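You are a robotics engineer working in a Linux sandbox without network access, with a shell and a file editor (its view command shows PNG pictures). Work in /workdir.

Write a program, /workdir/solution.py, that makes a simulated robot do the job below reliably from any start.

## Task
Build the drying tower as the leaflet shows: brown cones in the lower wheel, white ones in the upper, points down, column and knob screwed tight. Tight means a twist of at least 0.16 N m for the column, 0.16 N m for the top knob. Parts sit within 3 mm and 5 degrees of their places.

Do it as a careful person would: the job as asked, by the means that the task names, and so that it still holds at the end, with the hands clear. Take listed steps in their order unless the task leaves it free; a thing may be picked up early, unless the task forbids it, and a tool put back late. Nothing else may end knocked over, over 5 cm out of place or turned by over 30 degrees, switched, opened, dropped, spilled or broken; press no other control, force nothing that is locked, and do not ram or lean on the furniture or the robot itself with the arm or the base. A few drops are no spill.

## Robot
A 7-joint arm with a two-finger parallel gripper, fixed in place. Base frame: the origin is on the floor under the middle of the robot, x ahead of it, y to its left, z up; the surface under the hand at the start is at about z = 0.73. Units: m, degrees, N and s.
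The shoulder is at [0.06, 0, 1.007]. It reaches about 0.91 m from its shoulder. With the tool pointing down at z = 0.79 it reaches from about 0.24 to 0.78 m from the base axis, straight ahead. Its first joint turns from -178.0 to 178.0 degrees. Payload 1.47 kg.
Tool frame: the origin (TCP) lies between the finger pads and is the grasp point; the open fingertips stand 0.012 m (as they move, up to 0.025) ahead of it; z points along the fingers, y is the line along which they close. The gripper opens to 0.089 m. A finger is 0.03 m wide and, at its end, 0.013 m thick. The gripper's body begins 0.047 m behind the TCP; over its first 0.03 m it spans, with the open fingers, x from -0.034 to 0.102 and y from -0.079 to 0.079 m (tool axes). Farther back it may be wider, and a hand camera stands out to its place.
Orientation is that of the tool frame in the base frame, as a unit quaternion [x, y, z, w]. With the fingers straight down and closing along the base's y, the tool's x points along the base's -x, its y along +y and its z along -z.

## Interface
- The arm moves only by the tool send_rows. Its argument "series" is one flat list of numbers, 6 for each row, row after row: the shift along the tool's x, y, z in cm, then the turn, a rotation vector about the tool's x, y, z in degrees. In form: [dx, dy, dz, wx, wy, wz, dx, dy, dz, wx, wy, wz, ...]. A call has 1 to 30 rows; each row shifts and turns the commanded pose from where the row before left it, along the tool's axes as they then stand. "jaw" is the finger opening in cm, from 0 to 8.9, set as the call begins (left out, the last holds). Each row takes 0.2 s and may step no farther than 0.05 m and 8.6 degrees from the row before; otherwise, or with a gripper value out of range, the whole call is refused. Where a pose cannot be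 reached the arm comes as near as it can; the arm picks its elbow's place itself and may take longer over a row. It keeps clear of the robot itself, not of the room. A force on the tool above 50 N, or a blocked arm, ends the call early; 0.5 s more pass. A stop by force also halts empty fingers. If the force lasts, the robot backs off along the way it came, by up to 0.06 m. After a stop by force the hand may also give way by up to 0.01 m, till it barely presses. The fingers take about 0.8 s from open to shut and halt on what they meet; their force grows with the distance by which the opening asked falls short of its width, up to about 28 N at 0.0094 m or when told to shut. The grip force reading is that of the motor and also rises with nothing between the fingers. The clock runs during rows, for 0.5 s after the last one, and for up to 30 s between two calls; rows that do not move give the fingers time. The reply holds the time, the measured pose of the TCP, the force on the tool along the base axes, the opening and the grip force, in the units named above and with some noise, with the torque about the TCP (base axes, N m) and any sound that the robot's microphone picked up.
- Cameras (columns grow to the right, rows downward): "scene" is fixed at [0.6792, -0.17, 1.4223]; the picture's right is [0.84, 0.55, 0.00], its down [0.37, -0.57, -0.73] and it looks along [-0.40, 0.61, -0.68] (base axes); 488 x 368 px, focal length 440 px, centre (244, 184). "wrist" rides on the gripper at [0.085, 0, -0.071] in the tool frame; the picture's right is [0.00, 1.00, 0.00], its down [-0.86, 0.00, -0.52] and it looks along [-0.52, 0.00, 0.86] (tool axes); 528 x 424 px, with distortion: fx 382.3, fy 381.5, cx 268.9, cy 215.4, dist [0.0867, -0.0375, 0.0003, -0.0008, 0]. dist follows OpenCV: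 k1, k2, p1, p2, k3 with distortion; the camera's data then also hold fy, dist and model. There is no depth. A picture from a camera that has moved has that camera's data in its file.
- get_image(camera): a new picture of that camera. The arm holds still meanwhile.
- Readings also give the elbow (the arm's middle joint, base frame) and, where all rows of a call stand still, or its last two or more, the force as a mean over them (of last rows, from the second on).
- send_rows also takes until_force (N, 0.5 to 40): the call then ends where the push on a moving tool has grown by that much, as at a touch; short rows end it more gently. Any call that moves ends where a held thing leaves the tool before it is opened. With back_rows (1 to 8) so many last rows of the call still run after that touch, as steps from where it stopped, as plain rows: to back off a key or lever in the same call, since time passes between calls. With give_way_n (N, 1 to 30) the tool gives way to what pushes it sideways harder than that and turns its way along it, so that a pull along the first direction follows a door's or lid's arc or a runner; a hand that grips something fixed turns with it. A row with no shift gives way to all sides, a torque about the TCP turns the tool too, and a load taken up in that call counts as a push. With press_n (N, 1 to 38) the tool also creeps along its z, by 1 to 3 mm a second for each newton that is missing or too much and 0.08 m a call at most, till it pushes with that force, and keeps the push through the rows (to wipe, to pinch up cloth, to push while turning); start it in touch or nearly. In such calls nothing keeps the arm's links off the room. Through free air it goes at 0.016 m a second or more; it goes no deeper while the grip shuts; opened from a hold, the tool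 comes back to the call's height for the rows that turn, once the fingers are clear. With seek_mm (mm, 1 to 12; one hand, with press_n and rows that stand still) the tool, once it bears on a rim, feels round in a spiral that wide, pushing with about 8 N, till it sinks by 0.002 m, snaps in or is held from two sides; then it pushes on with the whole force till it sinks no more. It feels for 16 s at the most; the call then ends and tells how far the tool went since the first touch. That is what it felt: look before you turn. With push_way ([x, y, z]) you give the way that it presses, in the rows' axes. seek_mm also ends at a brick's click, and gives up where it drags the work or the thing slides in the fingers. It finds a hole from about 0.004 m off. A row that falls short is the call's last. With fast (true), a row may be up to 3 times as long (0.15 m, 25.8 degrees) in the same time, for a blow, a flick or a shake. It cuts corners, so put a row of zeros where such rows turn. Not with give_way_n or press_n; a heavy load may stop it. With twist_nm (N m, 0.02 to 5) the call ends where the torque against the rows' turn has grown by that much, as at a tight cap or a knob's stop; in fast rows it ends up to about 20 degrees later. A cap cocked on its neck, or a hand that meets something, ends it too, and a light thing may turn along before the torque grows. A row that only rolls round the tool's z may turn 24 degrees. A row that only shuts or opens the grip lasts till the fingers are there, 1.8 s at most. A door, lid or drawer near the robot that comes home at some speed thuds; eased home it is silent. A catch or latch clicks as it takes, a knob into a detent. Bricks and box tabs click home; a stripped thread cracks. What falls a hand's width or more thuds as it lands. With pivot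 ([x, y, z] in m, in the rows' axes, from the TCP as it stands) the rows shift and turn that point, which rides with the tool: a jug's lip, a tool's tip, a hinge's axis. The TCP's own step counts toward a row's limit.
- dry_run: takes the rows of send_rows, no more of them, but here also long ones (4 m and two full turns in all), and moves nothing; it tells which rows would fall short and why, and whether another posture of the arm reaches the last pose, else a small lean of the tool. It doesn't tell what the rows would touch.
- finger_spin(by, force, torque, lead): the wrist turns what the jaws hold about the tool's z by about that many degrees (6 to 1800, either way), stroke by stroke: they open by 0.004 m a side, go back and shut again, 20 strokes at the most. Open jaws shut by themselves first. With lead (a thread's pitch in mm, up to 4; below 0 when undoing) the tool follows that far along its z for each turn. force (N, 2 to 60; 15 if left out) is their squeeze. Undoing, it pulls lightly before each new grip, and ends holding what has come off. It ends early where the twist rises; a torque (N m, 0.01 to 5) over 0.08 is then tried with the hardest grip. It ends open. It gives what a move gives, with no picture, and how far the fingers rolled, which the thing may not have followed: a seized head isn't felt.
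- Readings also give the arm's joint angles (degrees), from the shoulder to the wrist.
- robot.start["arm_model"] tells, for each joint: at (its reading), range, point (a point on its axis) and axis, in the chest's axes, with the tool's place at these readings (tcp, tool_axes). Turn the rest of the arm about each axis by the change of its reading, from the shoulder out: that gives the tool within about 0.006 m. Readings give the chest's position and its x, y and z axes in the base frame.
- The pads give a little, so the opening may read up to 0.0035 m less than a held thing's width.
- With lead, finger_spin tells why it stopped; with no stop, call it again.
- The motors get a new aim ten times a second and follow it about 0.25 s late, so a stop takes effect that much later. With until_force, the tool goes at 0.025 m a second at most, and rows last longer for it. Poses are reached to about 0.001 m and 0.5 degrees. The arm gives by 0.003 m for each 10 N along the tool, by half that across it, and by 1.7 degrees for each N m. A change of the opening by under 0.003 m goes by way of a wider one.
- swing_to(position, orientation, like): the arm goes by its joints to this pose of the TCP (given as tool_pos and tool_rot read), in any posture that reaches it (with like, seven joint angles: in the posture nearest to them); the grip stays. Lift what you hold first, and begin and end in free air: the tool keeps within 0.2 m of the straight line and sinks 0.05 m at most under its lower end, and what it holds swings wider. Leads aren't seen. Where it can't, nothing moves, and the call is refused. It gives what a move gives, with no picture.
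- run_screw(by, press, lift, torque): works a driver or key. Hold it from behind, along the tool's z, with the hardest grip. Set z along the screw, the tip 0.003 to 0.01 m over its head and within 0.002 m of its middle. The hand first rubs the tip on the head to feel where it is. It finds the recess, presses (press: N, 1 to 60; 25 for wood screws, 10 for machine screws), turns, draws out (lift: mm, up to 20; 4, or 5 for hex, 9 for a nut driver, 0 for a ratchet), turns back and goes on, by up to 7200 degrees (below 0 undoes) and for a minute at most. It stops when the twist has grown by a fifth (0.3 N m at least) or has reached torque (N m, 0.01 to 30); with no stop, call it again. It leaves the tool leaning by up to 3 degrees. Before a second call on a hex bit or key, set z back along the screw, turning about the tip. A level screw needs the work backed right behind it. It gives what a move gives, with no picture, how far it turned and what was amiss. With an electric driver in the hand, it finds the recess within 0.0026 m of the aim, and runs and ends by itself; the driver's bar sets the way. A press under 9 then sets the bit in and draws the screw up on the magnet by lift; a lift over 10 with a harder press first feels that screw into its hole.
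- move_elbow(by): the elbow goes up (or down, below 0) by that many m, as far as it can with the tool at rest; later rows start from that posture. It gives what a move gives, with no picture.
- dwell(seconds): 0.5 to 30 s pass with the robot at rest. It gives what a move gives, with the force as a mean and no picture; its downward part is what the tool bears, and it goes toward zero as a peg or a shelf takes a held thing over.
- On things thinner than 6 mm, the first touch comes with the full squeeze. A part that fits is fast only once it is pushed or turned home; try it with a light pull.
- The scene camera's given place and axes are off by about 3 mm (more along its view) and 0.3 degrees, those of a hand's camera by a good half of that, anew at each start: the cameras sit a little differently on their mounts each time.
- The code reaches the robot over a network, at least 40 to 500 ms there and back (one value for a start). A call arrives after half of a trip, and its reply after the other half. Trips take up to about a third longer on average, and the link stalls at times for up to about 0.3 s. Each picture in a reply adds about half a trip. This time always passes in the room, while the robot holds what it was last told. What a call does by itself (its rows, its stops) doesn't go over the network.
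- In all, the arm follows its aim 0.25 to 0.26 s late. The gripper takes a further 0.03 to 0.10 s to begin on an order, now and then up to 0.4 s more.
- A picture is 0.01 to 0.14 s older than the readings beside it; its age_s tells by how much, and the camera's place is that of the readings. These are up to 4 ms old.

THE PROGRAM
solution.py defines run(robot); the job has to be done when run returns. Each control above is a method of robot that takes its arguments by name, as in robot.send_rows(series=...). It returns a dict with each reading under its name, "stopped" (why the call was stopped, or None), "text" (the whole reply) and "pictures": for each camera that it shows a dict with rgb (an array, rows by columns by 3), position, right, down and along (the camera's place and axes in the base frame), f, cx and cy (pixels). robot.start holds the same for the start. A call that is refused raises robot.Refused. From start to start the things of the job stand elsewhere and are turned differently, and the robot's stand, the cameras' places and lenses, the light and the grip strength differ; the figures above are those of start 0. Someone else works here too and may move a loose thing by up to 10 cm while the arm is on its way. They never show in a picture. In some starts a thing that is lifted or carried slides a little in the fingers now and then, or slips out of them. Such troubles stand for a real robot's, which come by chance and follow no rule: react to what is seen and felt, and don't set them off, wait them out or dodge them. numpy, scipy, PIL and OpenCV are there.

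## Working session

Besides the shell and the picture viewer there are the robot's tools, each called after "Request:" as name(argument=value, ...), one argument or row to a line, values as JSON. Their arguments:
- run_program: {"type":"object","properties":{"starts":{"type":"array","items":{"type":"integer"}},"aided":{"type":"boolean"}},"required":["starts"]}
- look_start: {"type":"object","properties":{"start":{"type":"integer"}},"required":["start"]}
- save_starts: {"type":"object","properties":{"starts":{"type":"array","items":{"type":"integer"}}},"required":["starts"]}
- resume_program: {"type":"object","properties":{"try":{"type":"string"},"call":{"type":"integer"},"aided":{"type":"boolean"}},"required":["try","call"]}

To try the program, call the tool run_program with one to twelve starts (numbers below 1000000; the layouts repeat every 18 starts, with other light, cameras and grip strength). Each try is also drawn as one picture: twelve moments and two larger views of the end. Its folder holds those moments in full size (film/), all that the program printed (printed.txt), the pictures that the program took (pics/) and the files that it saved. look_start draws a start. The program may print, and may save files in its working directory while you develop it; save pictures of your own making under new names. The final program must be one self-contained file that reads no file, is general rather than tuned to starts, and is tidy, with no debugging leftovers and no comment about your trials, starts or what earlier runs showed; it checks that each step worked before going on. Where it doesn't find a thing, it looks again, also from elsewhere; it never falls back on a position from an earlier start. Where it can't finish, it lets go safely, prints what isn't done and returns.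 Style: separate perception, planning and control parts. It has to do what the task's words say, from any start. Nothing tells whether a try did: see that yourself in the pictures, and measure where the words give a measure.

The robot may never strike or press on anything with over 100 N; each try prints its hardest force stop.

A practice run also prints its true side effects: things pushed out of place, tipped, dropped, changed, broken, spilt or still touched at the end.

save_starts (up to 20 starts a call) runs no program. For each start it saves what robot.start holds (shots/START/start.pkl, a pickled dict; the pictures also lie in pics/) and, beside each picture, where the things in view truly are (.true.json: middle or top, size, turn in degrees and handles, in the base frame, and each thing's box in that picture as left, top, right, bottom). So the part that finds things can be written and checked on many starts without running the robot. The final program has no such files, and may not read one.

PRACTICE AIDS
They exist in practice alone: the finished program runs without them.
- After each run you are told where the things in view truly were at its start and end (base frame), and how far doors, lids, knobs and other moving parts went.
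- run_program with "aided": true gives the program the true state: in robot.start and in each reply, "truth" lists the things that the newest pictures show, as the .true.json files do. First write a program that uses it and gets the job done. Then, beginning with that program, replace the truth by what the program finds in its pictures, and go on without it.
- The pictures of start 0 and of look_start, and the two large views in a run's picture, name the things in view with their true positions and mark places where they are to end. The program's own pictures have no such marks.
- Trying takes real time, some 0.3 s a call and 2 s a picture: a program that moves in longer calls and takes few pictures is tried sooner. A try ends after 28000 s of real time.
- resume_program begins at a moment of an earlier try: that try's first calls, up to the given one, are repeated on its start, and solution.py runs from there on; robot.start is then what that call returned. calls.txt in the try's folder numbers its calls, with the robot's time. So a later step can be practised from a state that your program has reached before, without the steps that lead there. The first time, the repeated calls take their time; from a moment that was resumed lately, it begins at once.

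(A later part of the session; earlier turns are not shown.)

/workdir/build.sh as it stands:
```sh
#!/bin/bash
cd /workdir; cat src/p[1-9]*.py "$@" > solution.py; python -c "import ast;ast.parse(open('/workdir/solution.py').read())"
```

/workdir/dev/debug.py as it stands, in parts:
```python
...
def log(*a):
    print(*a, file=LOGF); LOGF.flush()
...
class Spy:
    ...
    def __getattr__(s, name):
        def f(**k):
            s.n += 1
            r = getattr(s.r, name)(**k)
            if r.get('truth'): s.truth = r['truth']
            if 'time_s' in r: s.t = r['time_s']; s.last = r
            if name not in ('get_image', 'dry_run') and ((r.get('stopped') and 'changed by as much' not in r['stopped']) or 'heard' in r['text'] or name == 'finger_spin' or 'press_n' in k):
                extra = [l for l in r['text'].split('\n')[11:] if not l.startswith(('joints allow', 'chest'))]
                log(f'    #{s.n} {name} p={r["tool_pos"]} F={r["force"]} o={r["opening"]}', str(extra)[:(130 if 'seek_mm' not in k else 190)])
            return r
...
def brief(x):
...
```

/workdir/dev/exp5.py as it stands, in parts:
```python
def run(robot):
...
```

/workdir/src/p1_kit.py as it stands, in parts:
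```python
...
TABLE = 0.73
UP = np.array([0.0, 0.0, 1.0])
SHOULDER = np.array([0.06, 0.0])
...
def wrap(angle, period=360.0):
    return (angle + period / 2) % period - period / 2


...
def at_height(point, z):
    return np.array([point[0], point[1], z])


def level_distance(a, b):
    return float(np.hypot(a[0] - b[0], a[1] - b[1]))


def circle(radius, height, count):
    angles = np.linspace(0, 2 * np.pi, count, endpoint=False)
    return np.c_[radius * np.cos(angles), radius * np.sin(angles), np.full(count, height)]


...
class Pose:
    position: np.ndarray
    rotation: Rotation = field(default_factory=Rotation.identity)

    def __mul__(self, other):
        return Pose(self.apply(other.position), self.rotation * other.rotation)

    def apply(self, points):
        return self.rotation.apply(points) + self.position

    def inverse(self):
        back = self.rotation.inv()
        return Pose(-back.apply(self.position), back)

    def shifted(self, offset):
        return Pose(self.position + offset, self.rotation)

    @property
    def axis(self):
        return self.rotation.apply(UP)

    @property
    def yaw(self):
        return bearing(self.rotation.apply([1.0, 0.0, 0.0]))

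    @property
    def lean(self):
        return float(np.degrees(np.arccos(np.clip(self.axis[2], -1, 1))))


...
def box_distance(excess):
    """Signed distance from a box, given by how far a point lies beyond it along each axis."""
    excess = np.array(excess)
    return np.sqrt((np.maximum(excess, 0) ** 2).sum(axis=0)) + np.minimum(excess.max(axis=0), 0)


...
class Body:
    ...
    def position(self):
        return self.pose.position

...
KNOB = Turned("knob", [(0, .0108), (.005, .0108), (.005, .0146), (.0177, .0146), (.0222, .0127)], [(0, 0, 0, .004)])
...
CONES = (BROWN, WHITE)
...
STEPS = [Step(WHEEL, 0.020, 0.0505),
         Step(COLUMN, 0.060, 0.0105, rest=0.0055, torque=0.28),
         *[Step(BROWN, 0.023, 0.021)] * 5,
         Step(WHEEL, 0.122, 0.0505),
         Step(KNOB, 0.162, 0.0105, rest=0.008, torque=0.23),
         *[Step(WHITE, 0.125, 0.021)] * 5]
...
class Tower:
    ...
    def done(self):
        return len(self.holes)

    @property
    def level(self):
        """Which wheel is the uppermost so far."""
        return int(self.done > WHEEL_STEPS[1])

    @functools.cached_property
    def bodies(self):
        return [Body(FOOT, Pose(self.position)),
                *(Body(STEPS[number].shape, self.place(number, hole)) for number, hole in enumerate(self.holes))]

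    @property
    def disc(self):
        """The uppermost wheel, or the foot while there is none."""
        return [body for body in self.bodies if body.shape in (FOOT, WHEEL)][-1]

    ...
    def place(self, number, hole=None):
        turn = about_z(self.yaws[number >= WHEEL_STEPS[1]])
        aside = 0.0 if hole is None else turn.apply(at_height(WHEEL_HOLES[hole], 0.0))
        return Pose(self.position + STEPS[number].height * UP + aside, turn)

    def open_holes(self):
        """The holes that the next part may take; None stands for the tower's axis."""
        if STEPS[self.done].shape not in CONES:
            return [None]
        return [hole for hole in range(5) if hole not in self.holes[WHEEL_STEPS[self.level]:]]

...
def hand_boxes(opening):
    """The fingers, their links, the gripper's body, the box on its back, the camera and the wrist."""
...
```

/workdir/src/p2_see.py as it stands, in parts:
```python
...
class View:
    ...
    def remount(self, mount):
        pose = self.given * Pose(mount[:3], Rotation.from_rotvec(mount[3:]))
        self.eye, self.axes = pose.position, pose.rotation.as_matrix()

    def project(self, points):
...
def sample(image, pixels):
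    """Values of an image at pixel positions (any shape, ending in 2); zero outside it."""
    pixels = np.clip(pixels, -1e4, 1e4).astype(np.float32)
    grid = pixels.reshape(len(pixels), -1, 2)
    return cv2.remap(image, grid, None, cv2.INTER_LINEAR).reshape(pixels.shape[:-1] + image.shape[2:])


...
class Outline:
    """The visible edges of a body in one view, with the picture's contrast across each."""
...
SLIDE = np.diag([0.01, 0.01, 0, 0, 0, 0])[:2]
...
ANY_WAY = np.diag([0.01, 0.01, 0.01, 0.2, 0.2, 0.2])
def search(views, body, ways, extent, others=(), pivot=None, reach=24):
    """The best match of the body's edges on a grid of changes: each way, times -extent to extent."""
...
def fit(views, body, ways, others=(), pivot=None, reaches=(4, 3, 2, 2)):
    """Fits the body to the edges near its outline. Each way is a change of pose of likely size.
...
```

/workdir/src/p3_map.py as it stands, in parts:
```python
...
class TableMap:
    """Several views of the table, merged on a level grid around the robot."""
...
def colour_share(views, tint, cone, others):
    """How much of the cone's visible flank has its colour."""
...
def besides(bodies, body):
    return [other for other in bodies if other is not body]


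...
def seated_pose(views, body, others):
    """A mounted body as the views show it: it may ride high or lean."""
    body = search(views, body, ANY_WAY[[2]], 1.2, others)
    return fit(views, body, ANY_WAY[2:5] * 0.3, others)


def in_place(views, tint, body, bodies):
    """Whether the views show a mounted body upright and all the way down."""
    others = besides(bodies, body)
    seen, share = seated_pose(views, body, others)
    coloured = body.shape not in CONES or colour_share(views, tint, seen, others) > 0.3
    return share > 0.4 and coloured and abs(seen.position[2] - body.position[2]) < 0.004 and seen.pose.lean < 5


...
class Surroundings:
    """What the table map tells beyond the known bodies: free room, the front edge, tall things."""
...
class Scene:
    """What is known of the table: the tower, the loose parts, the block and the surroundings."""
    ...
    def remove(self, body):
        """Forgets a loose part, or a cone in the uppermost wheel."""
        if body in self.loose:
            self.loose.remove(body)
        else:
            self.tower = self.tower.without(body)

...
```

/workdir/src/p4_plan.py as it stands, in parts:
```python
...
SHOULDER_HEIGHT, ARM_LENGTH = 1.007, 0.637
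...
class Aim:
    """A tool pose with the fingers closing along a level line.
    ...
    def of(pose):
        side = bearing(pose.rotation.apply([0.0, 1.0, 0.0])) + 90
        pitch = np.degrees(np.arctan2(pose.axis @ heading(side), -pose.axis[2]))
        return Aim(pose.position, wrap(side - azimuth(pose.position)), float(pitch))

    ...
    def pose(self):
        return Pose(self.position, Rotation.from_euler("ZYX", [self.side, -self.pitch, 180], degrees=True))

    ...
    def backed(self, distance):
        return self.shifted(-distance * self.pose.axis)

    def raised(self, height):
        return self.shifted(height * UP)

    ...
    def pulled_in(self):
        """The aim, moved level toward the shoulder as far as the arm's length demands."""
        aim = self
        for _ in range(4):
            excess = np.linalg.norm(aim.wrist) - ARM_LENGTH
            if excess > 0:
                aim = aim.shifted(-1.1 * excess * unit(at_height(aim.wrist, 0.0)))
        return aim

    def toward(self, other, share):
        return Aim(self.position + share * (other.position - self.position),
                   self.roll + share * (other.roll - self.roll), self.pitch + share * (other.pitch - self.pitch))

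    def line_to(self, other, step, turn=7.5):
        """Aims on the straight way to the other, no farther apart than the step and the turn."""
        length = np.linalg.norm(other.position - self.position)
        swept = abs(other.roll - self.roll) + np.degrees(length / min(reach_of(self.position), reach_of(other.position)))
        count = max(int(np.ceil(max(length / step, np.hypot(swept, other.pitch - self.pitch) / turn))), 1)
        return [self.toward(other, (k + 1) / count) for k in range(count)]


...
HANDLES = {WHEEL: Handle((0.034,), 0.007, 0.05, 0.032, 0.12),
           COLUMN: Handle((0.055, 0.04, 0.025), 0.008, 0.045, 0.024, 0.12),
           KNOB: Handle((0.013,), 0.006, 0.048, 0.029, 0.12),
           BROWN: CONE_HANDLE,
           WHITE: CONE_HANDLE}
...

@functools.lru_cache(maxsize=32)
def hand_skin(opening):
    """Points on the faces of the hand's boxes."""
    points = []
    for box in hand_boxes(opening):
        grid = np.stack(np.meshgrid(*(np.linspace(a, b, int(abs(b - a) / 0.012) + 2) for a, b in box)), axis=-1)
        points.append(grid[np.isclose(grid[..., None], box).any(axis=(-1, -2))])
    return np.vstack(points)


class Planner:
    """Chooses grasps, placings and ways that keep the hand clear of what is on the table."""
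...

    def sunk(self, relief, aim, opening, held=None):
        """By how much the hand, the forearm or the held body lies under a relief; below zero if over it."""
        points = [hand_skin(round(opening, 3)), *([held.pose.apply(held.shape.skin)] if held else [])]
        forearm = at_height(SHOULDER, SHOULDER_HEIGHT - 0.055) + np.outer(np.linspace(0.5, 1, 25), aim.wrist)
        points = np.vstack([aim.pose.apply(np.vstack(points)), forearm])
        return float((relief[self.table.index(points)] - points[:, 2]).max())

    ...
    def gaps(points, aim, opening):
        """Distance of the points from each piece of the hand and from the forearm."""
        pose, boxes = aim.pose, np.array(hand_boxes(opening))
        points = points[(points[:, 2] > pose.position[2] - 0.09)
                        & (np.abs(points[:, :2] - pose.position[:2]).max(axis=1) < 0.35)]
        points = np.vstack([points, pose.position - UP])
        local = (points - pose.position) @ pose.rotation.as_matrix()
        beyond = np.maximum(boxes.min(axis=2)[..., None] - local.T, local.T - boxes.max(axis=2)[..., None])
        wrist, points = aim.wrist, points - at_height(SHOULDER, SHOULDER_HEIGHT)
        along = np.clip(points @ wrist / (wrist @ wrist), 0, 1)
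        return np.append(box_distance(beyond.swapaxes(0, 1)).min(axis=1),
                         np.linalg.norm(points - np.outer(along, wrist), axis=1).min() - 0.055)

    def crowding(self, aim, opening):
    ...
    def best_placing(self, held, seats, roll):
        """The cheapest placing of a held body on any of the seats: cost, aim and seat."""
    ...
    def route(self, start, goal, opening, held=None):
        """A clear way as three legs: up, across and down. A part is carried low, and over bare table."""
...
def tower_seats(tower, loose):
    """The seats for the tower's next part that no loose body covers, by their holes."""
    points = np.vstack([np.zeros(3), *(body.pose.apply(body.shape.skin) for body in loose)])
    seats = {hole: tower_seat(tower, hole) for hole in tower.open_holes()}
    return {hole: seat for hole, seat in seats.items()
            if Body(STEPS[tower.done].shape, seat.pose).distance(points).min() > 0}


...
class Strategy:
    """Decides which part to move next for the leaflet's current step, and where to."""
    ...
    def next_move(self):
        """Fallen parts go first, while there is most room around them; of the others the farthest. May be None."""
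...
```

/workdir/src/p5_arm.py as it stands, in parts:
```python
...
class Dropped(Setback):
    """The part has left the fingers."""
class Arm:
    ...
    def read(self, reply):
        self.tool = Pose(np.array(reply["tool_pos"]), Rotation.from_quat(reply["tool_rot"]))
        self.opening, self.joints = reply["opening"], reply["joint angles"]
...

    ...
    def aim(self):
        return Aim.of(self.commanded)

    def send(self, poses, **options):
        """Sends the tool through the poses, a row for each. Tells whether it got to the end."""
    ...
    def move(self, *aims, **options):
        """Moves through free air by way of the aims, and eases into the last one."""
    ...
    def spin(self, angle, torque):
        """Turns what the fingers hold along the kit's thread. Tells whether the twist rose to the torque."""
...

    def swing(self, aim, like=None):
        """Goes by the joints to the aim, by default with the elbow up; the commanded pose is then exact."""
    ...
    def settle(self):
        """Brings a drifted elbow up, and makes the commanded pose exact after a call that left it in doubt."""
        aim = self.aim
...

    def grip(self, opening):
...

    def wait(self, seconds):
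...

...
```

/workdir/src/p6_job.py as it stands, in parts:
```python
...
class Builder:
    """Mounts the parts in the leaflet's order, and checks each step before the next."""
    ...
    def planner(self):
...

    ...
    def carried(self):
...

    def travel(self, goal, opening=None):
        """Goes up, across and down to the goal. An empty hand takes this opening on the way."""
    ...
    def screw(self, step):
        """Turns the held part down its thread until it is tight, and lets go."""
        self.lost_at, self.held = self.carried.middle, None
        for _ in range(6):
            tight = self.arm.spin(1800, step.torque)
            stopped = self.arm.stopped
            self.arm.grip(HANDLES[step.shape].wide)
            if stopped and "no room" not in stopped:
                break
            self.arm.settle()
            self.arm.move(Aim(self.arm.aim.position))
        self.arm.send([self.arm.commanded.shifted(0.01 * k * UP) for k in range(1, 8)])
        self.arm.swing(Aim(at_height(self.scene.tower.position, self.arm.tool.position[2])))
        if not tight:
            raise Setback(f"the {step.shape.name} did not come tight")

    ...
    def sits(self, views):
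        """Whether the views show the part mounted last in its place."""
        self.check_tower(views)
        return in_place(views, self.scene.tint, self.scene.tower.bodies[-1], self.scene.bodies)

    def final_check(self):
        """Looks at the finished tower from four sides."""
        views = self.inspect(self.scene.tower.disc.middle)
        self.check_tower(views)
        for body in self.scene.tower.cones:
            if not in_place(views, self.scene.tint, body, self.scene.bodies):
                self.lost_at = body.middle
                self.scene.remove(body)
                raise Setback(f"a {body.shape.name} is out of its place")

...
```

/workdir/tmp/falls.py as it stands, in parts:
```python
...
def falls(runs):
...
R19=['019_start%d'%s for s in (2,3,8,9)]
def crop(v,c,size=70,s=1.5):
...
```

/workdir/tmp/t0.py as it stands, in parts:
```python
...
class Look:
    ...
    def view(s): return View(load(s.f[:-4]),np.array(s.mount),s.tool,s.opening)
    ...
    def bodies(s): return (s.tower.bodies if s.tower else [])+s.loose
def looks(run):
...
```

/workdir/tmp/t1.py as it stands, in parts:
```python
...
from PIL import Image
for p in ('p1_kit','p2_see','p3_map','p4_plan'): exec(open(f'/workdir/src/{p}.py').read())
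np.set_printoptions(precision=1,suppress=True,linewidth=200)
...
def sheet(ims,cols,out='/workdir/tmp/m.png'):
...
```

```bash
cd /workdir; cat > dev/ed.py <<'EOF'
def sub(path, a, b, n=1):
    path='/workdir/src/'+{'1':'p1_kit','2':'p2_see','3':'p3_map','4':'p4_plan','5':'p5_arm','6':'p6_job'}[path]+'.py' if len(path)==1 else path
    s=open(path).read(); assert s.count(a)>=1,(path,a); open(path,'w').write(s.replace(a,b,n))
EOF
python - <<'EOF'
exec(open('/workdir/dev/ed.py').read())
sub('4','''        points = [hand_skin(round(opening, 3)), *([held.pose.apply(held.shape.skin)] if held else [])]
''','''        between = [held.pose.apply(held.shape.skin)] if held else [hand_skin(round(opening * k, 3)) for k in (0.1, 0.55)]
''')
sub('4','np.vstack([aim.pose.apply(np.vstack(points)), forearm])','np.vstack([aim.pose.apply(np.vstack([hand_skin(round(opening, 3)), *between])), forearm])')
sub('4','"""By how much the hand, the forearm or the held body lies under a relief; below zero if over it."""','"""By how much the forearm, the hand or what is between its fingers lies under a relief; below zero if over it."""')
sub('5','''        return Aim.of(self.commanded)
''','''        """The commanded pose, its roll counted the way that the last joint is wound."""
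        aim = Aim.of(self.commanded)
        return replace(aim, roll=wrap(aim.roll + self.joints[6]) - self.joints[6])
''')
sub('6','''        for _ in range(6):
            tight = self.arm.spin(1800, step.torque)
            stopped = self.arm.stopped
            self.arm.grip(HANDLES[step.shape].wide)
            if stopped and "no room" not in stopped:
                break
            self.arm.settle()
            self.arm.move(Aim(self.arm.aim.position))
        self.arm.send([self.arm.commanded.shifted(0.01 * k * UP) for k in range(1, 8)])
        self.arm.swing(Aim(at_height(self.scene.tower.position, self.arm.tool.position[2])))
''','''        for _ in range(4):
            tight = self.arm.spin(1800, step.torque)
            self.arm.grip(HANDLES[step.shape].wide)
            self.arm.move(Aim(at_height(self.scene.tower.position, self.arm.tool.position[2])))
            self.arm.settle()
            if tight:
                break
        self.arm.move(self.arm.aim.raised(0.07))
''')
sub('/workdir/dev/debug.py',"or 'heard' in r['text']","or 'heard' in r['text'] or 'out of reach' in r['text']")
sub('/workdir/dev/debug.py',"""o={r["opening"]}', str(extra)[:(130""","""o={r["opening"]} J={np.round(r["joint angles"]).astype(int).tolist()}', str(extra)[:(150""")
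EOF
cat > tmp/u3.py <<'EOF'
exec(open('/workdir/tmp/t0.py').read())
def ev(views,body,bodies):
    o=besides(bodies,body); s,sh=fit(views,body,ANY_WAY[2:5]*0.3,o)
    n=sum(len(Outline(v,body,o,2).local) for v in views)
    return sh,(s.position-body.position)[2]*1e3,s.pose.lean,n
R={}
for r in ('021_start1','021_start6','021_start14'):
    L=looks(r)
    for i,l in enumerate(L):
        if l.tag[-1]=='mount':
            B=l.bodies; b=l.tower.bodies[-1]; R.setdefault(b.shape.name,[]).append(ev([l.view],b,B))
            if b.shape not in CONES:
                h=Body(b.shape,b.pose.shifted(-0.005*UP)); R.setdefault(b.shape.name+' 5 high',[]).append(ev([l.view],h,besides(B,b)))
            elif STEPS[min(l.tower.done,13)].shape is b.shape and l.tower.done<14:
                for hole in l.tower.open_holes()[:2]:
                    c=Body(b.shape,l.tower.place(l.tower.done,hole)); R.setdefault('empty',[]).append(ev([l.view],c,B))
    l=L[-1]; V=[x.view for x in L[-4:]]
    for b in l.tower.top: R.setdefault('final',[]).append(ev(V,b,l.bodies))
for k,v in R.items(): print(k,' '.join('%.2f/%.0f/%.0f/%d'%x for x in v))
EOF
python tmp/u3.py
```

```text
wheel 0.73/0/1/304 0.70/1/1/321 0.44/-0/1/245 0.48/-0/1/323 0.71/0/1/272 0.71/1/1/321
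wheel 5 high 0.41/0/1/305 0.30/2/1/323 0.46/4/1/245 0.39/4/1/328 0.32/1/0/279 0.25/1/1/321
column 0.70/-1/1/246 0.75/-1/1/247 0.67/-0/0/247
column 5 high 0.48/5/2/228 0.55/2/1/229 0.54/2/0/228
brown cone 0.87/-1/1/88 0.00/0/0/7 0.89/-4/2/83 0.96/1/0/88 0.83/-0/0/88 0.89/1/0/88 0.94/-1/1/50 0.87/-2/1/88 0.95/1/0/88 0.95/-0/1/88 0.86/1/1/88 0.91/0/1/88 0.81/-0/0/17 0.89/0/1/88 0.75/0/0/14
empty 0.14/-0/0/69 0.11/-0/1/72 0.00/-0/0/23 0.16/-0/0/88 0.14/-0/0/88 0.13/-0/0/46 0.00/0/0/0 0.13/0/0/68 0.12/0/0/72 0.12/-0/0/51 0.18/-0/2/88 0.13/-0/0/88 0.13/-1/1/88 0.16/-0/0/88 0.16/-0/1/59 0.09/-0/1/24 0.16/-0/0/88 0.11/-0/1/88 0.14/0/1/88 0.19/-0/1/88 0.19/0/1/42 0.11/0/0/78 0.16/-0/1/66 0.12/0/1/88 0.16/0/0/88 0.17/0/2/88 0.09/0/0/88 0.14/-0/1/88 0.13/-0/0/88 0.11/-0/1/85 0.13/-0/1/67 0.00/0/0/0 0.13/-1/1/72 0.00/0/0/0 0.21/0/0/88 0.13/-0/0/88 0.00/0/0/0 0.12/-0/1/67 0.13/0/1/71 0.16/-0/0/88 0.19/0/0/54 0.17/1/0/88 0.13/0/1/88 0.16/-0/0/88
knob 0.78/0/2/87 0.79/1/1/86 0.75/1/1/87
knob 5 high 0.38/-0/2/87 0.34/0/2/86 0.48/-0/1/90
white cone 0.91/2/1/88 0.78/-2/1/88 0.76/1/1/88 0.87/-3/1/88 0.74/-0/1/88 0.87/1/1/88 0.90/0/0/88 0.50/-2/1/88 0.66/-2/2/88 0.85/1/0/88 0.93/1/1/88 0.96/1/0/88 0.98/1/1/88 0.89/-3/2/88 0.90/-1/1/88 0.92/1/0/88 0.91/-1/2/88
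final 0.77/1/1/1104 0.63/1/1/341 0.66/0/1/352 0.81/1/1/352 0.74/1/1/352 0.73/1/1/352 0.68/1/1/352 0.67/1/1/1101 0.65/1/1/342 0.86/1/1/352 0.85/1/1/352 0.80/1/1/352 0.79/1/1/352 0.83/1/1/352 0.79/1/1/1099 0.67/1/0/340 0.78/1/1/352 0.88/1/0/352 0.82/1/0/352 0.77/1/0/352 0.88/1/0/352
```

```bash
cd /workdir; cat > tmp/u4.py <<'EOF'
exec(open('/workdir/tmp/falls.py').read())
def dark(view,knob):
    pts=knob.pose.apply(np.vstack([circle(0.0015,KNOB.height+.0005,6),circle(0.007,KNOB.height+.0005,6)]))
    l=np.log(sample(view.image,view.project(pts)).sum(axis=1)+12); return np.median(l[6:])-l[:6].mean()
ims=[]
for key,t,close,sv in falls(R19):
    if t['name']=='top knob' and (t['tilt']>170 or t['tilt']<10):
        k=Body(KNOB,Pose(at_height(t['centre'],t['centre'][2]-.0111))); V=[l.view for l in close]; k=fit(V,k,SLIDE)[0]
        print(key,t['tilt'],np.round([dark(v,k) for v in V],2).tolist()); ims+=[crop(v,t['centre'],40,2) for v in V]
for r in ('021_start1','021_start14','021_start6'):
    L=[l for l in looks(r) if l.tag[-1] in('confirm','inspect')]
    for l in L:
        T=[t for t in l.truth if t['name']=='top knob' and t['centre'][2]<.75]
        if T and level_distance(T[0]['centre'],l.tool.position)<.05:
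            t=T[0]; k=Body(KNOB,Pose(at_height(t['centre'],.73))); k=fit([l.view],k,SLIDE)[0]
            print(r,l.n,l.tag[-1],round(dark(l.view,k),2),end='; '); ims.append(crop(l.view,t['centre'],40,2))
sheet(ims[:40],8)
EOF
python tmp/u4.py
```

```text
('019_start2', 291) 180 [0.8299999833106995, 1.1699999570846558, 0.7300000190734863, 0.8100000023841858]
('019_start3', 248) 0 [-0.019999999552965164, -0.10000000149011612, -0.07000000029802322, -0.0]
('019_start8', 311) 0 [-0.03999999910593033, -0.15000000596046448, -0.05000000074505806, 0.009999999776482582]
('019_start9', 236) 180 [0.9100000262260437, 1.3700000047683716, 1.0700000524520874, 0.800000011920929]
021_start1 203 confirm -0.06; 021_start1 229 confirm -0.07; 021_start1 232 confirm -0.07; 021_start14 229 confirm -0.04; 021_start14 254 confirm -0.06; 021_start14 257 confirm 0.03; 021_start14 271 confirm -0.1; 021_start14 274 confirm -0.05; 021_start14 301 confirm -0.2; 021_start14 304 confirm -0.0; 021_start6 258 confirm -0.2; 021_start6 261 confirm -0.0; 
```

View /workdir/tmp/m.png

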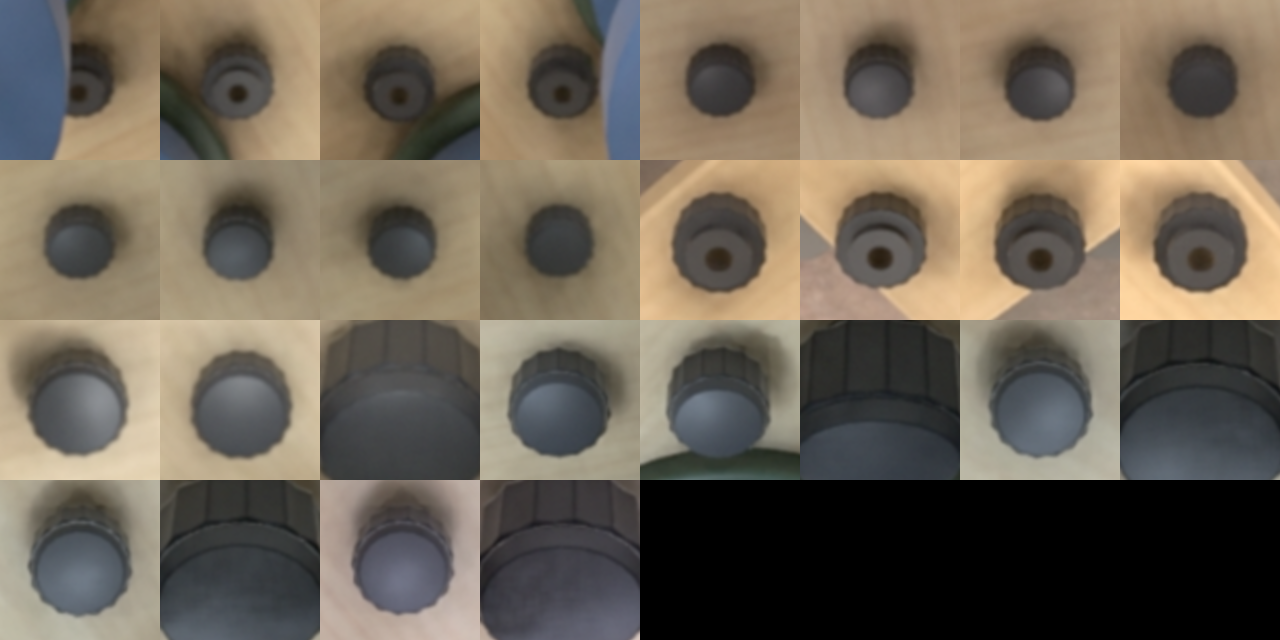

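```bash
cd /workdir; grep -B3 "knob is not where" runs/021_start{1,14}/dev.log | cut -c1-200; grep -A14 "^#259 " runs/021_start14/dev.log | cut -c1-200
```

```text
runs/021_start1/dev.log-#200 t=536.9 cpu=98 take knob(0.37@43 z11) lean 0 r=0.367 roll=-15 pitch=0 J=[31, 14, 18, 103, -5, 63, 22]
runs/021_start1/dev.log-  locate knob share 0.78 moved [-0.3 -0.9  0. ] 0.0 err [-0.5  0.6  0.1] lean 0.0/0
runs/021_start1/dev.log-  locate knob share 0.07 moved [-2.6  1.1  0. ] 0.0 err [-94.2 -10.3   0.1] lean 0.0/0
runs/021_start1/dev.log:#206 !!! SETBACK the knob is not where it was
--
runs/021_start14/dev.log-#225 t=558.3 cpu=101 take knob(0.42@62 z11) lean 0 r=0.420 roll=150 pitch=-10 J=[52, 13, 6, 103, -1, 64, -12]
runs/021_start14/dev.log-  locate knob share 0.74 moved [0.9 0.5 0. ] 0.0 err [1.2 0.3 0.1] lean 0.0/0
runs/021_start14/dev.log-  locate knob share 0.10 moved [-1.1 -1.4  0. ] 0.0 err [ 14.1 -85.1   0.1] lean 0.0/0
runs/021_start14/dev.log:#232 !!! SETBACK the knob is not where it was
#259 t=672.1 cpu=138 set_down 6 seats lean 0 J=[71, 19, 4, 125, -35, 39, -71]
  held knob share 0.63 at [10.2 -0.  34.9] moved [-0.  -0.   1.5] turn [0.  1.1 0. ] o=0.0301 err [-0.4 -1.5 -1. ] lean 0.9/0
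  lowered high=-0.7 r=0.583 roll=0 pitch=-21 off [-0.   0.4  0. ]
#267 t=690.3 cpu=142 take knob(0.58@78 z11) lean 0 r=0.580 roll=-0 pitch=0 J=[78, 56, 1, 56, -1, 89, 0]
  locate knob share 0.78 moved [0.4 1.9 0. ] 0.0 err [-0.2 -0.8  0.1] lean 0.0/0
  locate knob share 0.61 moved [ 0.4 -0.2  0. ] 0.0 err [ 0.1 -1.   0.1] lean 0.0/0
#276 t=704.9 cpu=142 mount knob J=[76, 34, 3, 100, -2, 46, 1]
    #277 send_rows p=[0.2789, 0.5058, 0.9225] F=[2.2, -0.7, 0.5] o=0.0 ['heard: thud', 'stopped in row 10: the held thing left the tool; the commanded pose is now the measured one']
#277 !!! SETBACK the part slipped out of the fingers
#277 t=709.1 cpu=143 recover  J=[67, 18, 0, 102, 0, 60, 0]
#277 t=709.1 cpu=143 survey    J=[67, 18, 0, 102, 0, 60, 0]
  surveyed True 3 carry(0.59@36 z-0) foot(0.53@58 z0) missing ['knob']
  hints cpu=152 (0.57@73 z11) (0.57@73 z14) (0.53@58 z170)
#285 t=719.6 cpu=152 look_for knob (0.57@73 z11) J=[20, -14, -2, 105, -1, 57, 0]
  fallen knob(0.57@73 z11) lean 0 share 0.85 err [0.  0.1 0.1] lean 0.0/0
```

```bash
cd /workdir; python - <<'EOF'
exec(open('/workdir/dev/ed.py').read())
sub('3','''    """A mounted body as the views show it: it may ride high or lean."""
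    body = search(views, body, ANY_WAY[[2]], 1.2, others)
    return fit''','''    """A mounted body as the views show it: it may ride high or lean. A cone's height shows too little to search for."""
    if body.shape not in CONES:
        body = search(views, body, ANY_WAY[[2]], 1.2, others)
    return fit''')
sub('3','''def in_place(views, tint, body, bodies):
    """Whether the views show a mounted body upright and all the way down."""
    others = besides(bodies, body)
    seen, share = seated_pose(views, body, others)
    coloured = body.shape not in CONES or colour_share(views, tint, seen, others) > 0.3
    return share > 0.4 and coloured and abs(seen.position[2] - body.position[2]) < 0.004 and seen.pose.lean < 5
''','''def in_place(views, body, bodies):
    """Whether the views show a mounted body upright and all the way down."""
    seen, share = seated_pose(views, body, besides(bodies, body))
    return share > 0.35 and abs(seen.position[2] - body.position[2]) < 0.0035 and seen.pose.lean < 5
''')
sub('6','in_place(views, self.scene.tint, self','in_place(views, self')
sub('6','in_place(views, self.scene.tint, body','in_place(views, body')
EOF
cat > tmp/u5.py <<'EOF'
exec(open('/workdir/tmp/t0.py').read())
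import cProfile,pstats
L=looks('021_start14'); V=[l.view for l in L if l.tag[-1]=='survey' and l.n<30]
l=[l for l in L if l.tag[-1]=='mount'][2]
for v in V: v.remount(np.array(l.mount))
S=Scene(); S.tower,S.loose,S.tint=l.tower,l.loose,l.tint; S.surroundings=Surroundings(TableMap(V,l.tint),L[len(V)+6].bodies)
def f():
    m=Strategy(S,0).next_move(); P=Planner(S.bodies,S.surroundings)
    P.route(Aim.of(l.tool),m.grasp.aim.backed(.09),.023)
    S.remove(m.body); held=Body(m.body.shape,m.grasp.aim.pose.inverse()*m.body.pose); P=Planner(S.bodies,S.surroundings)
    c,a,seat=P.best_placing(held,tower_seats(S.tower,S.loose).values(),0)
    P.route(m.grasp.aim.raised(.03),a.raised(.036),.012,held)
cProfile.run('f()','/tmp/p.out'); pstats.Stats('/tmp/p.out').sort_stats('cumtime').print_stats(22)
print(len(S.surroundings.tall), len(Planner(S.bodies,S.surroundings).solid), len(hand_skin(.023)))
EOF
OMP_NUM_THREADS=1 python tmp/u5.py | cut -c1-130 | tail -30
```

```text
   Ordered by: cumulative time
   List reduced from 264 to 22 due to restriction <22>

   ncalls  tottime  percall  cumtime  percall filename:lineno(function)
        1    0.000    0.000    8.859    8.859 {built-in method builtins.exec}
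        1    0.000    0.000    8.858    8.858 <string>:1(<module>)
        1    0.001    0.001    8.858    8.858 /workdir/tmp/u5.py:7(f)
      755    0.040    0.000    5.696    0.008 <string>:221(crowding)
     1306    1.424    0.001    5.529    0.004 <string>:207(gaps)
        1    0.000    0.000    4.912    4.912 <string>:417(next_move)
        3    0.000    0.000    4.903    1.634 {built-in method builtins.next}
        2    0.000    0.000    4.903    2.452 <string>:424(<genexpr>)
        2    0.000    0.000    4.903    2.452 <string>:422(<genexpr>)
        1    0.000    0.000    4.903    4.903 <string>:426(to_tower)
        1    0.000    0.000    4.901    4.901 <string>:284(best_grasp)
        3    0.007    0.002    3.970    1.323 <string>:254(best_placing)
     1314    0.424    0.000    3.030    0.002 <string>:170(box_distance)
    37749    3.011    0.000    3.011    0.000 {method 'reduce' of 'numpy.ufunc' objects}
        2    0.003    0.001    2.562    1.281 <string>:304(route)
       50    0.029    0.001    2.511    0.050 <string>:325(contour)
      108    0.003    0.000    2.330    0.022 <string>:230(passage)
        4    0.004    0.001    2.301    0.575 <string>:269(grasps)
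 1027/613    0.002    0.000    2.273    0.004 {built-in method builtins.max}
      448    0.004    0.000    2.175    0.005 <string>:235(<genexpr>)
     6696    0.016    0.000    2.132    0.000 {method 'max' of 'numpy.ndarray' objects}


2109 4531 1868
```

```bash
cd /workdir; python - <<'EOF'
exec(open('/workdir/dev/ed.py').read())
sub('4','''        pose, boxes = aim.pose, np.array(hand_boxes(opening))
        points = points[(points[:, 2] > pose.position[2] - 0.09)
                        & (np.abs(points[:, :2] - pose.position[:2]).max(axis=1) < 0.35)]
        points = np.vstack([points, pose.position - UP])
        local = (points - pose.position) @ pose.rotation.as_matrix()
        beyond = np.maximum(boxes.min(axis=2)[..., None] - local.T, local.T - boxes.max(axis=2)[..., None])
        wrist, points = aim.wrist, points - at_height(SHOULDER, SHOULDER_HEIGHT)
        along = np.clip(points @ wrist / (wrist @ wrist), 0, 1)
        return np.append(box_distance(beyond.swapaxes(0, 1)).min(axis=1),
                         np.linalg.norm(points - np.outer(along, wrist), axis=1).min() - 0.055)
''','''        boxes, wrist = np.array(hand_boxes(opening))[..., None], aim.wrist
        local = aim.pose.rotation.as_matrix().T @ (points - aim.position).T
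        local = np.ascontiguousarray(local[:, (local[2] < 0.06) & (np.abs(local[0]) < 0.17) & (np.abs(local[1]) < 0.15)])
        beyond = np.abs(local - boxes.mean(axis=2)) - np.ptp(boxes, axis=2) / 2
        points = points[points[:, 2] > TABLE + 0.1] - at_height(SHOULDER, SHOULDER_HEIGHT)
        along = np.clip(points @ wrist / (wrist @ wrist), 0, 1)
        return np.append(beyond.max(axis=1).min(axis=1, initial=1.0),
                         np.linalg.norm(points - np.outer(along, wrist), axis=1).min(initial=1.0) - 0.055)
''')
sub('4','''    @property
    def pose(self):''','''    @functools.cached_property
    def pose(self):''')
sub('4','''    @property
    def wrist(self):''','''    @functools.cached_property
    def wrist(self):''')
sub('4','''    def sunk(self, relief, aim, opening, held=None):''','''    def sunk(self, relief, aim, opening, held=None):''')
sub('4','''@functools.lru_cache(maxsize=32)
def hand_skin(opening):
    """Points on the faces of the hand's boxes."""
    points = []
    for box in hand_boxes(opening):
        grid = np.stack(np.meshgrid(*(np.linspace(a, b, int(abs(b - a) / 0.012) + 2) for a, b in box)), axis=-1)
        points.append(grid[np.isclose(grid[..., None], box).any(axis=(-1, -2))])
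    return np.vstack(points)
''','''@functools.lru_cache(maxsize=32)
def hand_skin(*openings):
    """Points on the faces of the hand's boxes, at each of these openings."""
    points = []
    for box in {box for opening in openings for box in hand_boxes(opening)}:
        grid = np.stack(np.meshgrid(*(np.linspace(a, b, int(abs(b - a) / 0.012) + 2) for a, b in box)), axis=-1)
        points.append(grid[np.isclose(grid[..., None], box).any(axis=(-1, -2))])
    return np.vstack(points)
''')
sub('4','''        between = [held.pose.apply(held.shape.skin)] if held else [hand_skin(round(opening * k, 3)) for k in (0.1, 0.55)]
''','''        opening = round(opening, 3)
        hand = ([hand_skin(opening), held.pose.apply(held.shape.skin)] if held
                else [hand_skin(opening, 0.55 * opening, 0.1 * opening)])
''')
sub('4','np.vstack([hand_skin(round(opening, 3)), *between])','np.vstack(hand)')
EOF
OMP_NUM_THREADS=1 python tmp/u5.py | cut -c1-130 | tail -28 | head -16
cat > dev/drops.py <<'EOF'


def sabotage(B):
    import random
    rng = random.Random(int(abs(B.middle) * 1000) + int(SPY.start['pictures']['wrist']['rgb'].sum()) % 1000 + SEED)
    count = [0]; travel = Builder.travel
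    def travel2(s, goal, opening=None):
        if not s.held or count[0] >= MAXDROPS or rng.random() > CHANCE[s.held.shape.name] or level_distance(goal.position, s.arm.tool.position) < 0.03:
            return travel(s, goal, opening)
        count[0] += 1
        legs = s.planner.route(s.arm.aim, goal, s.arm.opening, s.held)
        way = [s.arm.aim] + [a for leg in legs for a in leg]
        way = [b for a, c in zip(way, way[1:]) for b in a.line_to(c, 0.036, 8.0) if np.linalg.norm(c.position - a.position) > 1e-4]
        k = rng.randrange(0, len(way))
        s.arm.send([a.pose for a in way[:k]] or [s.arm.commanded])
        log(f'  DROP {brief(s.carried)} at row {k}/{len(way)} tower {level_distance(s.carried.middle, s.scene.tower.position):.3f}')
        s.arm.send([a.pose for a in (way[k:k + 1] * 2)], jaw=HANDLES[s.held.shape].wide * 100)
        s.arm.wait(1.5)
        raise Dropped('deliberate drop')
    Builder.travel = travel2
SEED, MAXDROPS = 0, 5
CHANCE = {'wheel': .35, 'column': .6, 'knob': .6, 'brown cone': .25, 'white cone': .3}
EOF
./build.sh dev/debug.py dev/drops.py
```

```text
   List reduced from 270 to 22 due to restriction <22>

   ncalls  tottime  percall  cumtime  percall filename:lineno(function)
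        1    0.000    0.000    2.578    2.578 {built-in method builtins.exec}
        1    0.000    0.000    2.578    2.578 <string>:1(<module>)
        1    0.002    0.002    2.578    2.578 /workdir/tmp/u5.py:7(f)
        2    0.004    0.002    1.262    0.631 <string>:304(route)
       50    0.029    0.001    1.232    0.025 <string>:325(contour)
        1    0.000    0.000    1.070    1.070 <string>:417(next_move)
        3    0.000    0.000    1.060    0.353 {built-in method builtins.next}
        2    0.000    0.000    1.060    0.530 <string>:424(<genexpr>)
        2    0.000    0.000    1.060    0.530 <string>:422(<genexpr>)
        1    0.000    0.000    1.060    1.060 <string>:426(to_tower)
        1    0.001    0.001    1.058    1.058 <string>:284(best_grasp)
        4    0.007    0.002    0.882    0.221 <string>:254(best_placing)
      872    0.021    0.000    0.849    0.001 <string>:221(crowding)
```

Request:
run_program(
  starts=[5,7,10,11],
  aided=true,
)

```text
start 5: the program ran to its end; ended at 1603 s after 512 calls; force stops 0; side effects: none; picture: runs/024_start5/film.png
truly, at the start (base frame, m): tower foot middle [0.284, 0.549, 0.765], turned -69.0 degrees; cone wheel middle [0.063, 0.5, 0.75], turned 110.0 degrees; cone wheel middle [0.117, 0.7, 0.75], turned 29.0 degrees; brown cone middle [0.335, 0.327, 0.78], turned -16.0 degrees; brown cone middle [0.372, 0.316, 0.78], turned -16.0 degrees; brown cone middle [0.408, 0.306, 0.78], turned -16.0 degrees; brown cone middle [0.445, 0.295, 0.78], turned -16.0 degrees; brown cone middle [0.481, 0.284, 0.78], turned -16.0 degrees; white cone middle [0.348, 0.37, 0.78], turned -16.0 degrees; white cone middle [0.385, 0.36, 0.78], turned -16.0 degrees; white cone middle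 [0.421, 0.349, 0.78], turned -16.0 degrees; white cone middle [0.457, 0.338, 0.78], turned -16.0 degrees; white cone middle [0.494, 0.328, 0.78], turned -16.0 degrees; column middle [-0.118, 0.651, 0.786], turned -61.0 degrees; top knob middle [-0.047, 0.728, 0.741], turned 102.0 degrees; carrying block middle [0.415, 0.327, 0.745], turned -16.0 degrees
truly, at the end (base frame, m): tower foot middle [0.284, 0.549, 0.765], turned -69.0 degrees; cone wheel middle [0.124, 0.513, 0.75], turned 99.0 degrees; cone wheel middle [0.285, 0.55, 0.77], turned -6.0 degrees; brown cone middle [0.33, 0.544, 0.795], turned -63.0 degrees; brown cone middle [0.304, 0.591, 0.795], turned 61.0 degrees; brown cone middle [0.294, 0.505, 0.795], turned -82.0 degrees; brown cone middle [0.245, 0.527, 0.795], turned -14.0 degrees; brown cone middle [0.251, 0.581, 0.795], turned 65.0 degrees; white cone middle [0.348, 0.37, 0.78], turned -16.0 degrees; white cone middle [0.385, 0.36, 0.78], turned -16.0 degrees; white cone middle [0.421, 0.349, 0.78], turned -16.0 degrees; white cone middle [0.457, 0.338, 0.78], turned -16.0 degrees; white cone middle [0.494, 0.328, 0.78], turned -16.0 degrees; column middle [0.284, 0.549, 0.847], turned -98.0 degrees; top knob middle [-0.047, 0.728, 0.741], turned 102.0 degrees
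RESULT the wheel was not found

start 7: the program ran to its end; ended at 283 s after 139 calls; force stops 0; side effects: none; picture: runs/024_start7/film.png
truly, at the start (base frame, m): tower foot middle [0.203, 0.311, 0.765], turned -74.0 degrees; cone wheel middle [0.079, 0.577, 0.75], turned -126.0 degrees; cone wheel middle [0.186, 0.679, 0.75], turned -133.0 degrees; brown cone middle [0.349, 0.417, 0.78], turned -22.0 degrees; brown cone middle [0.384, 0.403, 0.78], turned -22.0 degrees; brown cone middle [0.419, 0.389, 0.78], turned -22.0 degrees; brown cone middle [0.455, 0.375, 0.78], turned -22.0 degrees; brown cone middle [0.49, 0.361, 0.78], turned -22.0 degrees; white cone middle [0.365, 0.459, 0.78], turned -22.0 degrees; white cone middle [0.4, 0.445, 0.78], turned -22.0 degrees; white cone middle [0.436, 0.431, 0.78], turned -22.0 degrees; white cone middle [0.471, 0.417, 0.78], turned -22.0 degrees; white cone middle [0.506, 0.403, 0.78], turned -22.0 degrees; column middle [-0.086, 0.641, 0.786], turned -67.0 degrees; top knob middle [0.115, 0.43, 0.741], turned 38.0 degrees
truly, at the end (base frame, m): tower foot middle [0.203, 0.311, 0.765], turned -74.0 degrees; cone wheel middle [0.079, 0.577, 0.75], turned -126.0 degrees; cone wheel middle [0.186, 0.679, 0.75], turned -133.0 degrees; brown cone middle [0.349, 0.417, 0.78], turned -22.0 degrees; brown cone middle [0.384, 0.403, 0.78], turned -22.0 degrees; brown cone middle [0.419, 0.389, 0.78], turned -22.0 degrees; brown cone middle [0.455, 0.375, 0.78], turned -22.0 degrees; brown cone middle [0.49, 0.361, 0.78], turned -22.0 degrees; white cone middle [0.365, 0.459, 0.78], turned -22.0 degrees; white cone middle [0.4, 0.445, 0.78], turned -22.0 degrees; white cone middle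 [0.436, 0.431, 0.78], turned -22.0 degrees; white cone middle [0.471, 0.417, 0.78], turned -22.0 degrees; white cone middle [0.506, 0.403, 0.78], turned -22.0 degrees; column middle [-0.086, 0.641, 0.786], turned -67.0 degrees; top knob middle [0.115, 0.43, 0.741], turned 38.0 degrees; carrying block middle [0.427, 0.41, 0.745], turned -22.0 degrees
RESULT the foot is not where it was

start 10: the program ran to its end; ended at 922 s after 335 calls; force stops 0; side effects: none; picture: runs/024_start10/film.png
truly, at the start (base frame, m): tower foot middle [0.568, 0.272, 0.765], turned 14.0 degrees; cone wheel middle [0.356, 0.276, 0.75], turned -43.0 degrees; cone wheel middle [0.592, 0.455, 0.75], turned -82.0 degrees; brown cone middle [0.473, -0.071, 0.78], turned -94.0 degrees; brown cone middle [0.471, -0.109, 0.78], turned -94.0 degrees; brown cone middle [0.468, -0.147, 0.78], turned -94.0 degrees; brown cone middle [0.466, -0.184, 0.78], turned -94.0 degrees; brown cone middle [0.463, -0.222, 0.78], turned -94.0 degrees; white cone middle [0.518, -0.074, 0.78], turned -94.0 degrees; white cone middle [0.515, -0.111, 0.78], turned -94.0 degrees; white cone middle [0.513, -0.149, 0.78], turned -94.0 degrees; white cone middle [0.511, -0.187, 0.78], turned -94.0 degrees; white cone middle [0.508, -0.225, 0.78], turned -94.0 degrees; column middle [0.356, 0.525, 0.786], turned -73.0 degrees; top knob middle [0.522, 0.007, 0.741], turned -62.0 degrees
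truly, at the end (base frame, m): tower foot middle [0.563, 0.267, 0.765], turned 14.0 degrees; cone wheel middle [0.483, 0.231, 0.759], turned -134.0 degrees; cone wheel middle [0.585, 0.36, 0.758], turned -99.0 degrees; brown cone middle [0.473, -0.071, 0.78], turned -94.0 degrees; brown cone middle [0.471, -0.109, 0.78], turned -94.0 degrees; brown cone middle [0.468, -0.147, 0.78], turned -94.0 degrees; brown cone middle [0.466, -0.184, 0.78], turned -94.0 degrees; brown cone middle [0.463, -0.222, 0.78], turned -94.0 degrees; white cone middle [0.518, -0.074, 0.78], turned -94.0 degrees; white cone middle [0.515, -0.111, 0.78], turned -94.0 degrees; white cone middle [0.513, -0.149, 0.78], turned -94.0 degrees; white cone middle [0.511, -0.187, 0.78], turned -94.0 degrees; white cone middle [0.508, -0.225, 0.78], turned -94.0 degrees; column middle [0.356, 0.525, 0.786], turned -73.0 degrees; top knob middle [0.522, 0.007, 0.741], turned -62.0 degrees
RESULT the wheel was not found

start 11: the program ran to its end; ended at 316 s after 171 calls; force stops 0; side effects: none; picture: runs/024_start11/film.png
truly, at the start (base frame, m): tower foot middle [0.343, 0.388, 0.765], turned -118.0 degrees; cone wheel middle [0.189, 0.553, 0.75], turned 135.0 degrees; cone wheel middle [0.21, 0.794, 0.75], turned -71.0 degrees; brown cone middle [0.538, 0.347, 0.78], turned -58.0 degrees; brown cone middle [0.558, 0.315, 0.78], turned -58.0 degrees; brown cone middle [0.578, 0.283, 0.78], turned -58.0 degrees; brown cone middle [0.598, 0.251, 0.78], turned -58.0 degrees; brown cone middle [0.618, 0.218, 0.78], turned -58.0 degrees; white cone middle [0.576, 0.371, 0.78], turned -58.0 degrees; white cone middle [0.597, 0.339, 0.78], turned -58.0 degrees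; white cone middle [0.617, 0.307, 0.78], turned -58.0 degrees; white cone middle [0.637, 0.274, 0.78], turned -58.0 degrees; white cone middle [0.657, 0.242, 0.78], turned -58.0 degrees; column middle [0.246, 0.624, 0.786], turned -58.0 degrees; top knob middle [0.401, 0.626, 0.741], turned 44.0 degrees
truly, at the end (base frame, m): tower foot middle [0.343, 0.388, 0.765], turned -118.0 degrees; cone wheel middle [0.189, 0.553, 0.75], turned 135.0 degrees; cone wheel middle [0.21, 0.794, 0.75], turned -71.0 degrees; brown cone middle [0.538, 0.347, 0.78], turned -58.0 degrees; brown cone middle [0.558, 0.315, 0.78], turned -58.0 degrees; brown cone middle [0.578, 0.283, 0.78], turned -58.0 degrees; brown cone middle [0.598, 0.251, 0.78], turned -58.0 degrees; brown cone middle [0.618, 0.218, 0.78], turned -58.0 degrees; white cone middle [0.576, 0.371, 0.78], turned -58.0 degrees; white cone middle [0.597, 0.339, 0.78], turned -58.0 degrees; white cone middle [0.617, 0.307, 0.78], turned -58.0 degrees; white cone middle [0.637, 0.274, 0.78], turned -58.0 degrees; white cone middle [0.657, 0.242, 0.78], turned -58.0 degrees; column middle [0.246, 0.624, 0.786], turned -58.0 degrees; top knob middle [0.401, 0.626, 0.741], turned 44.0 degrees; carrying block middle [0.597, 0.295, 0.745], turned -58.0 degrees
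RESULT the foot is not where it was
```

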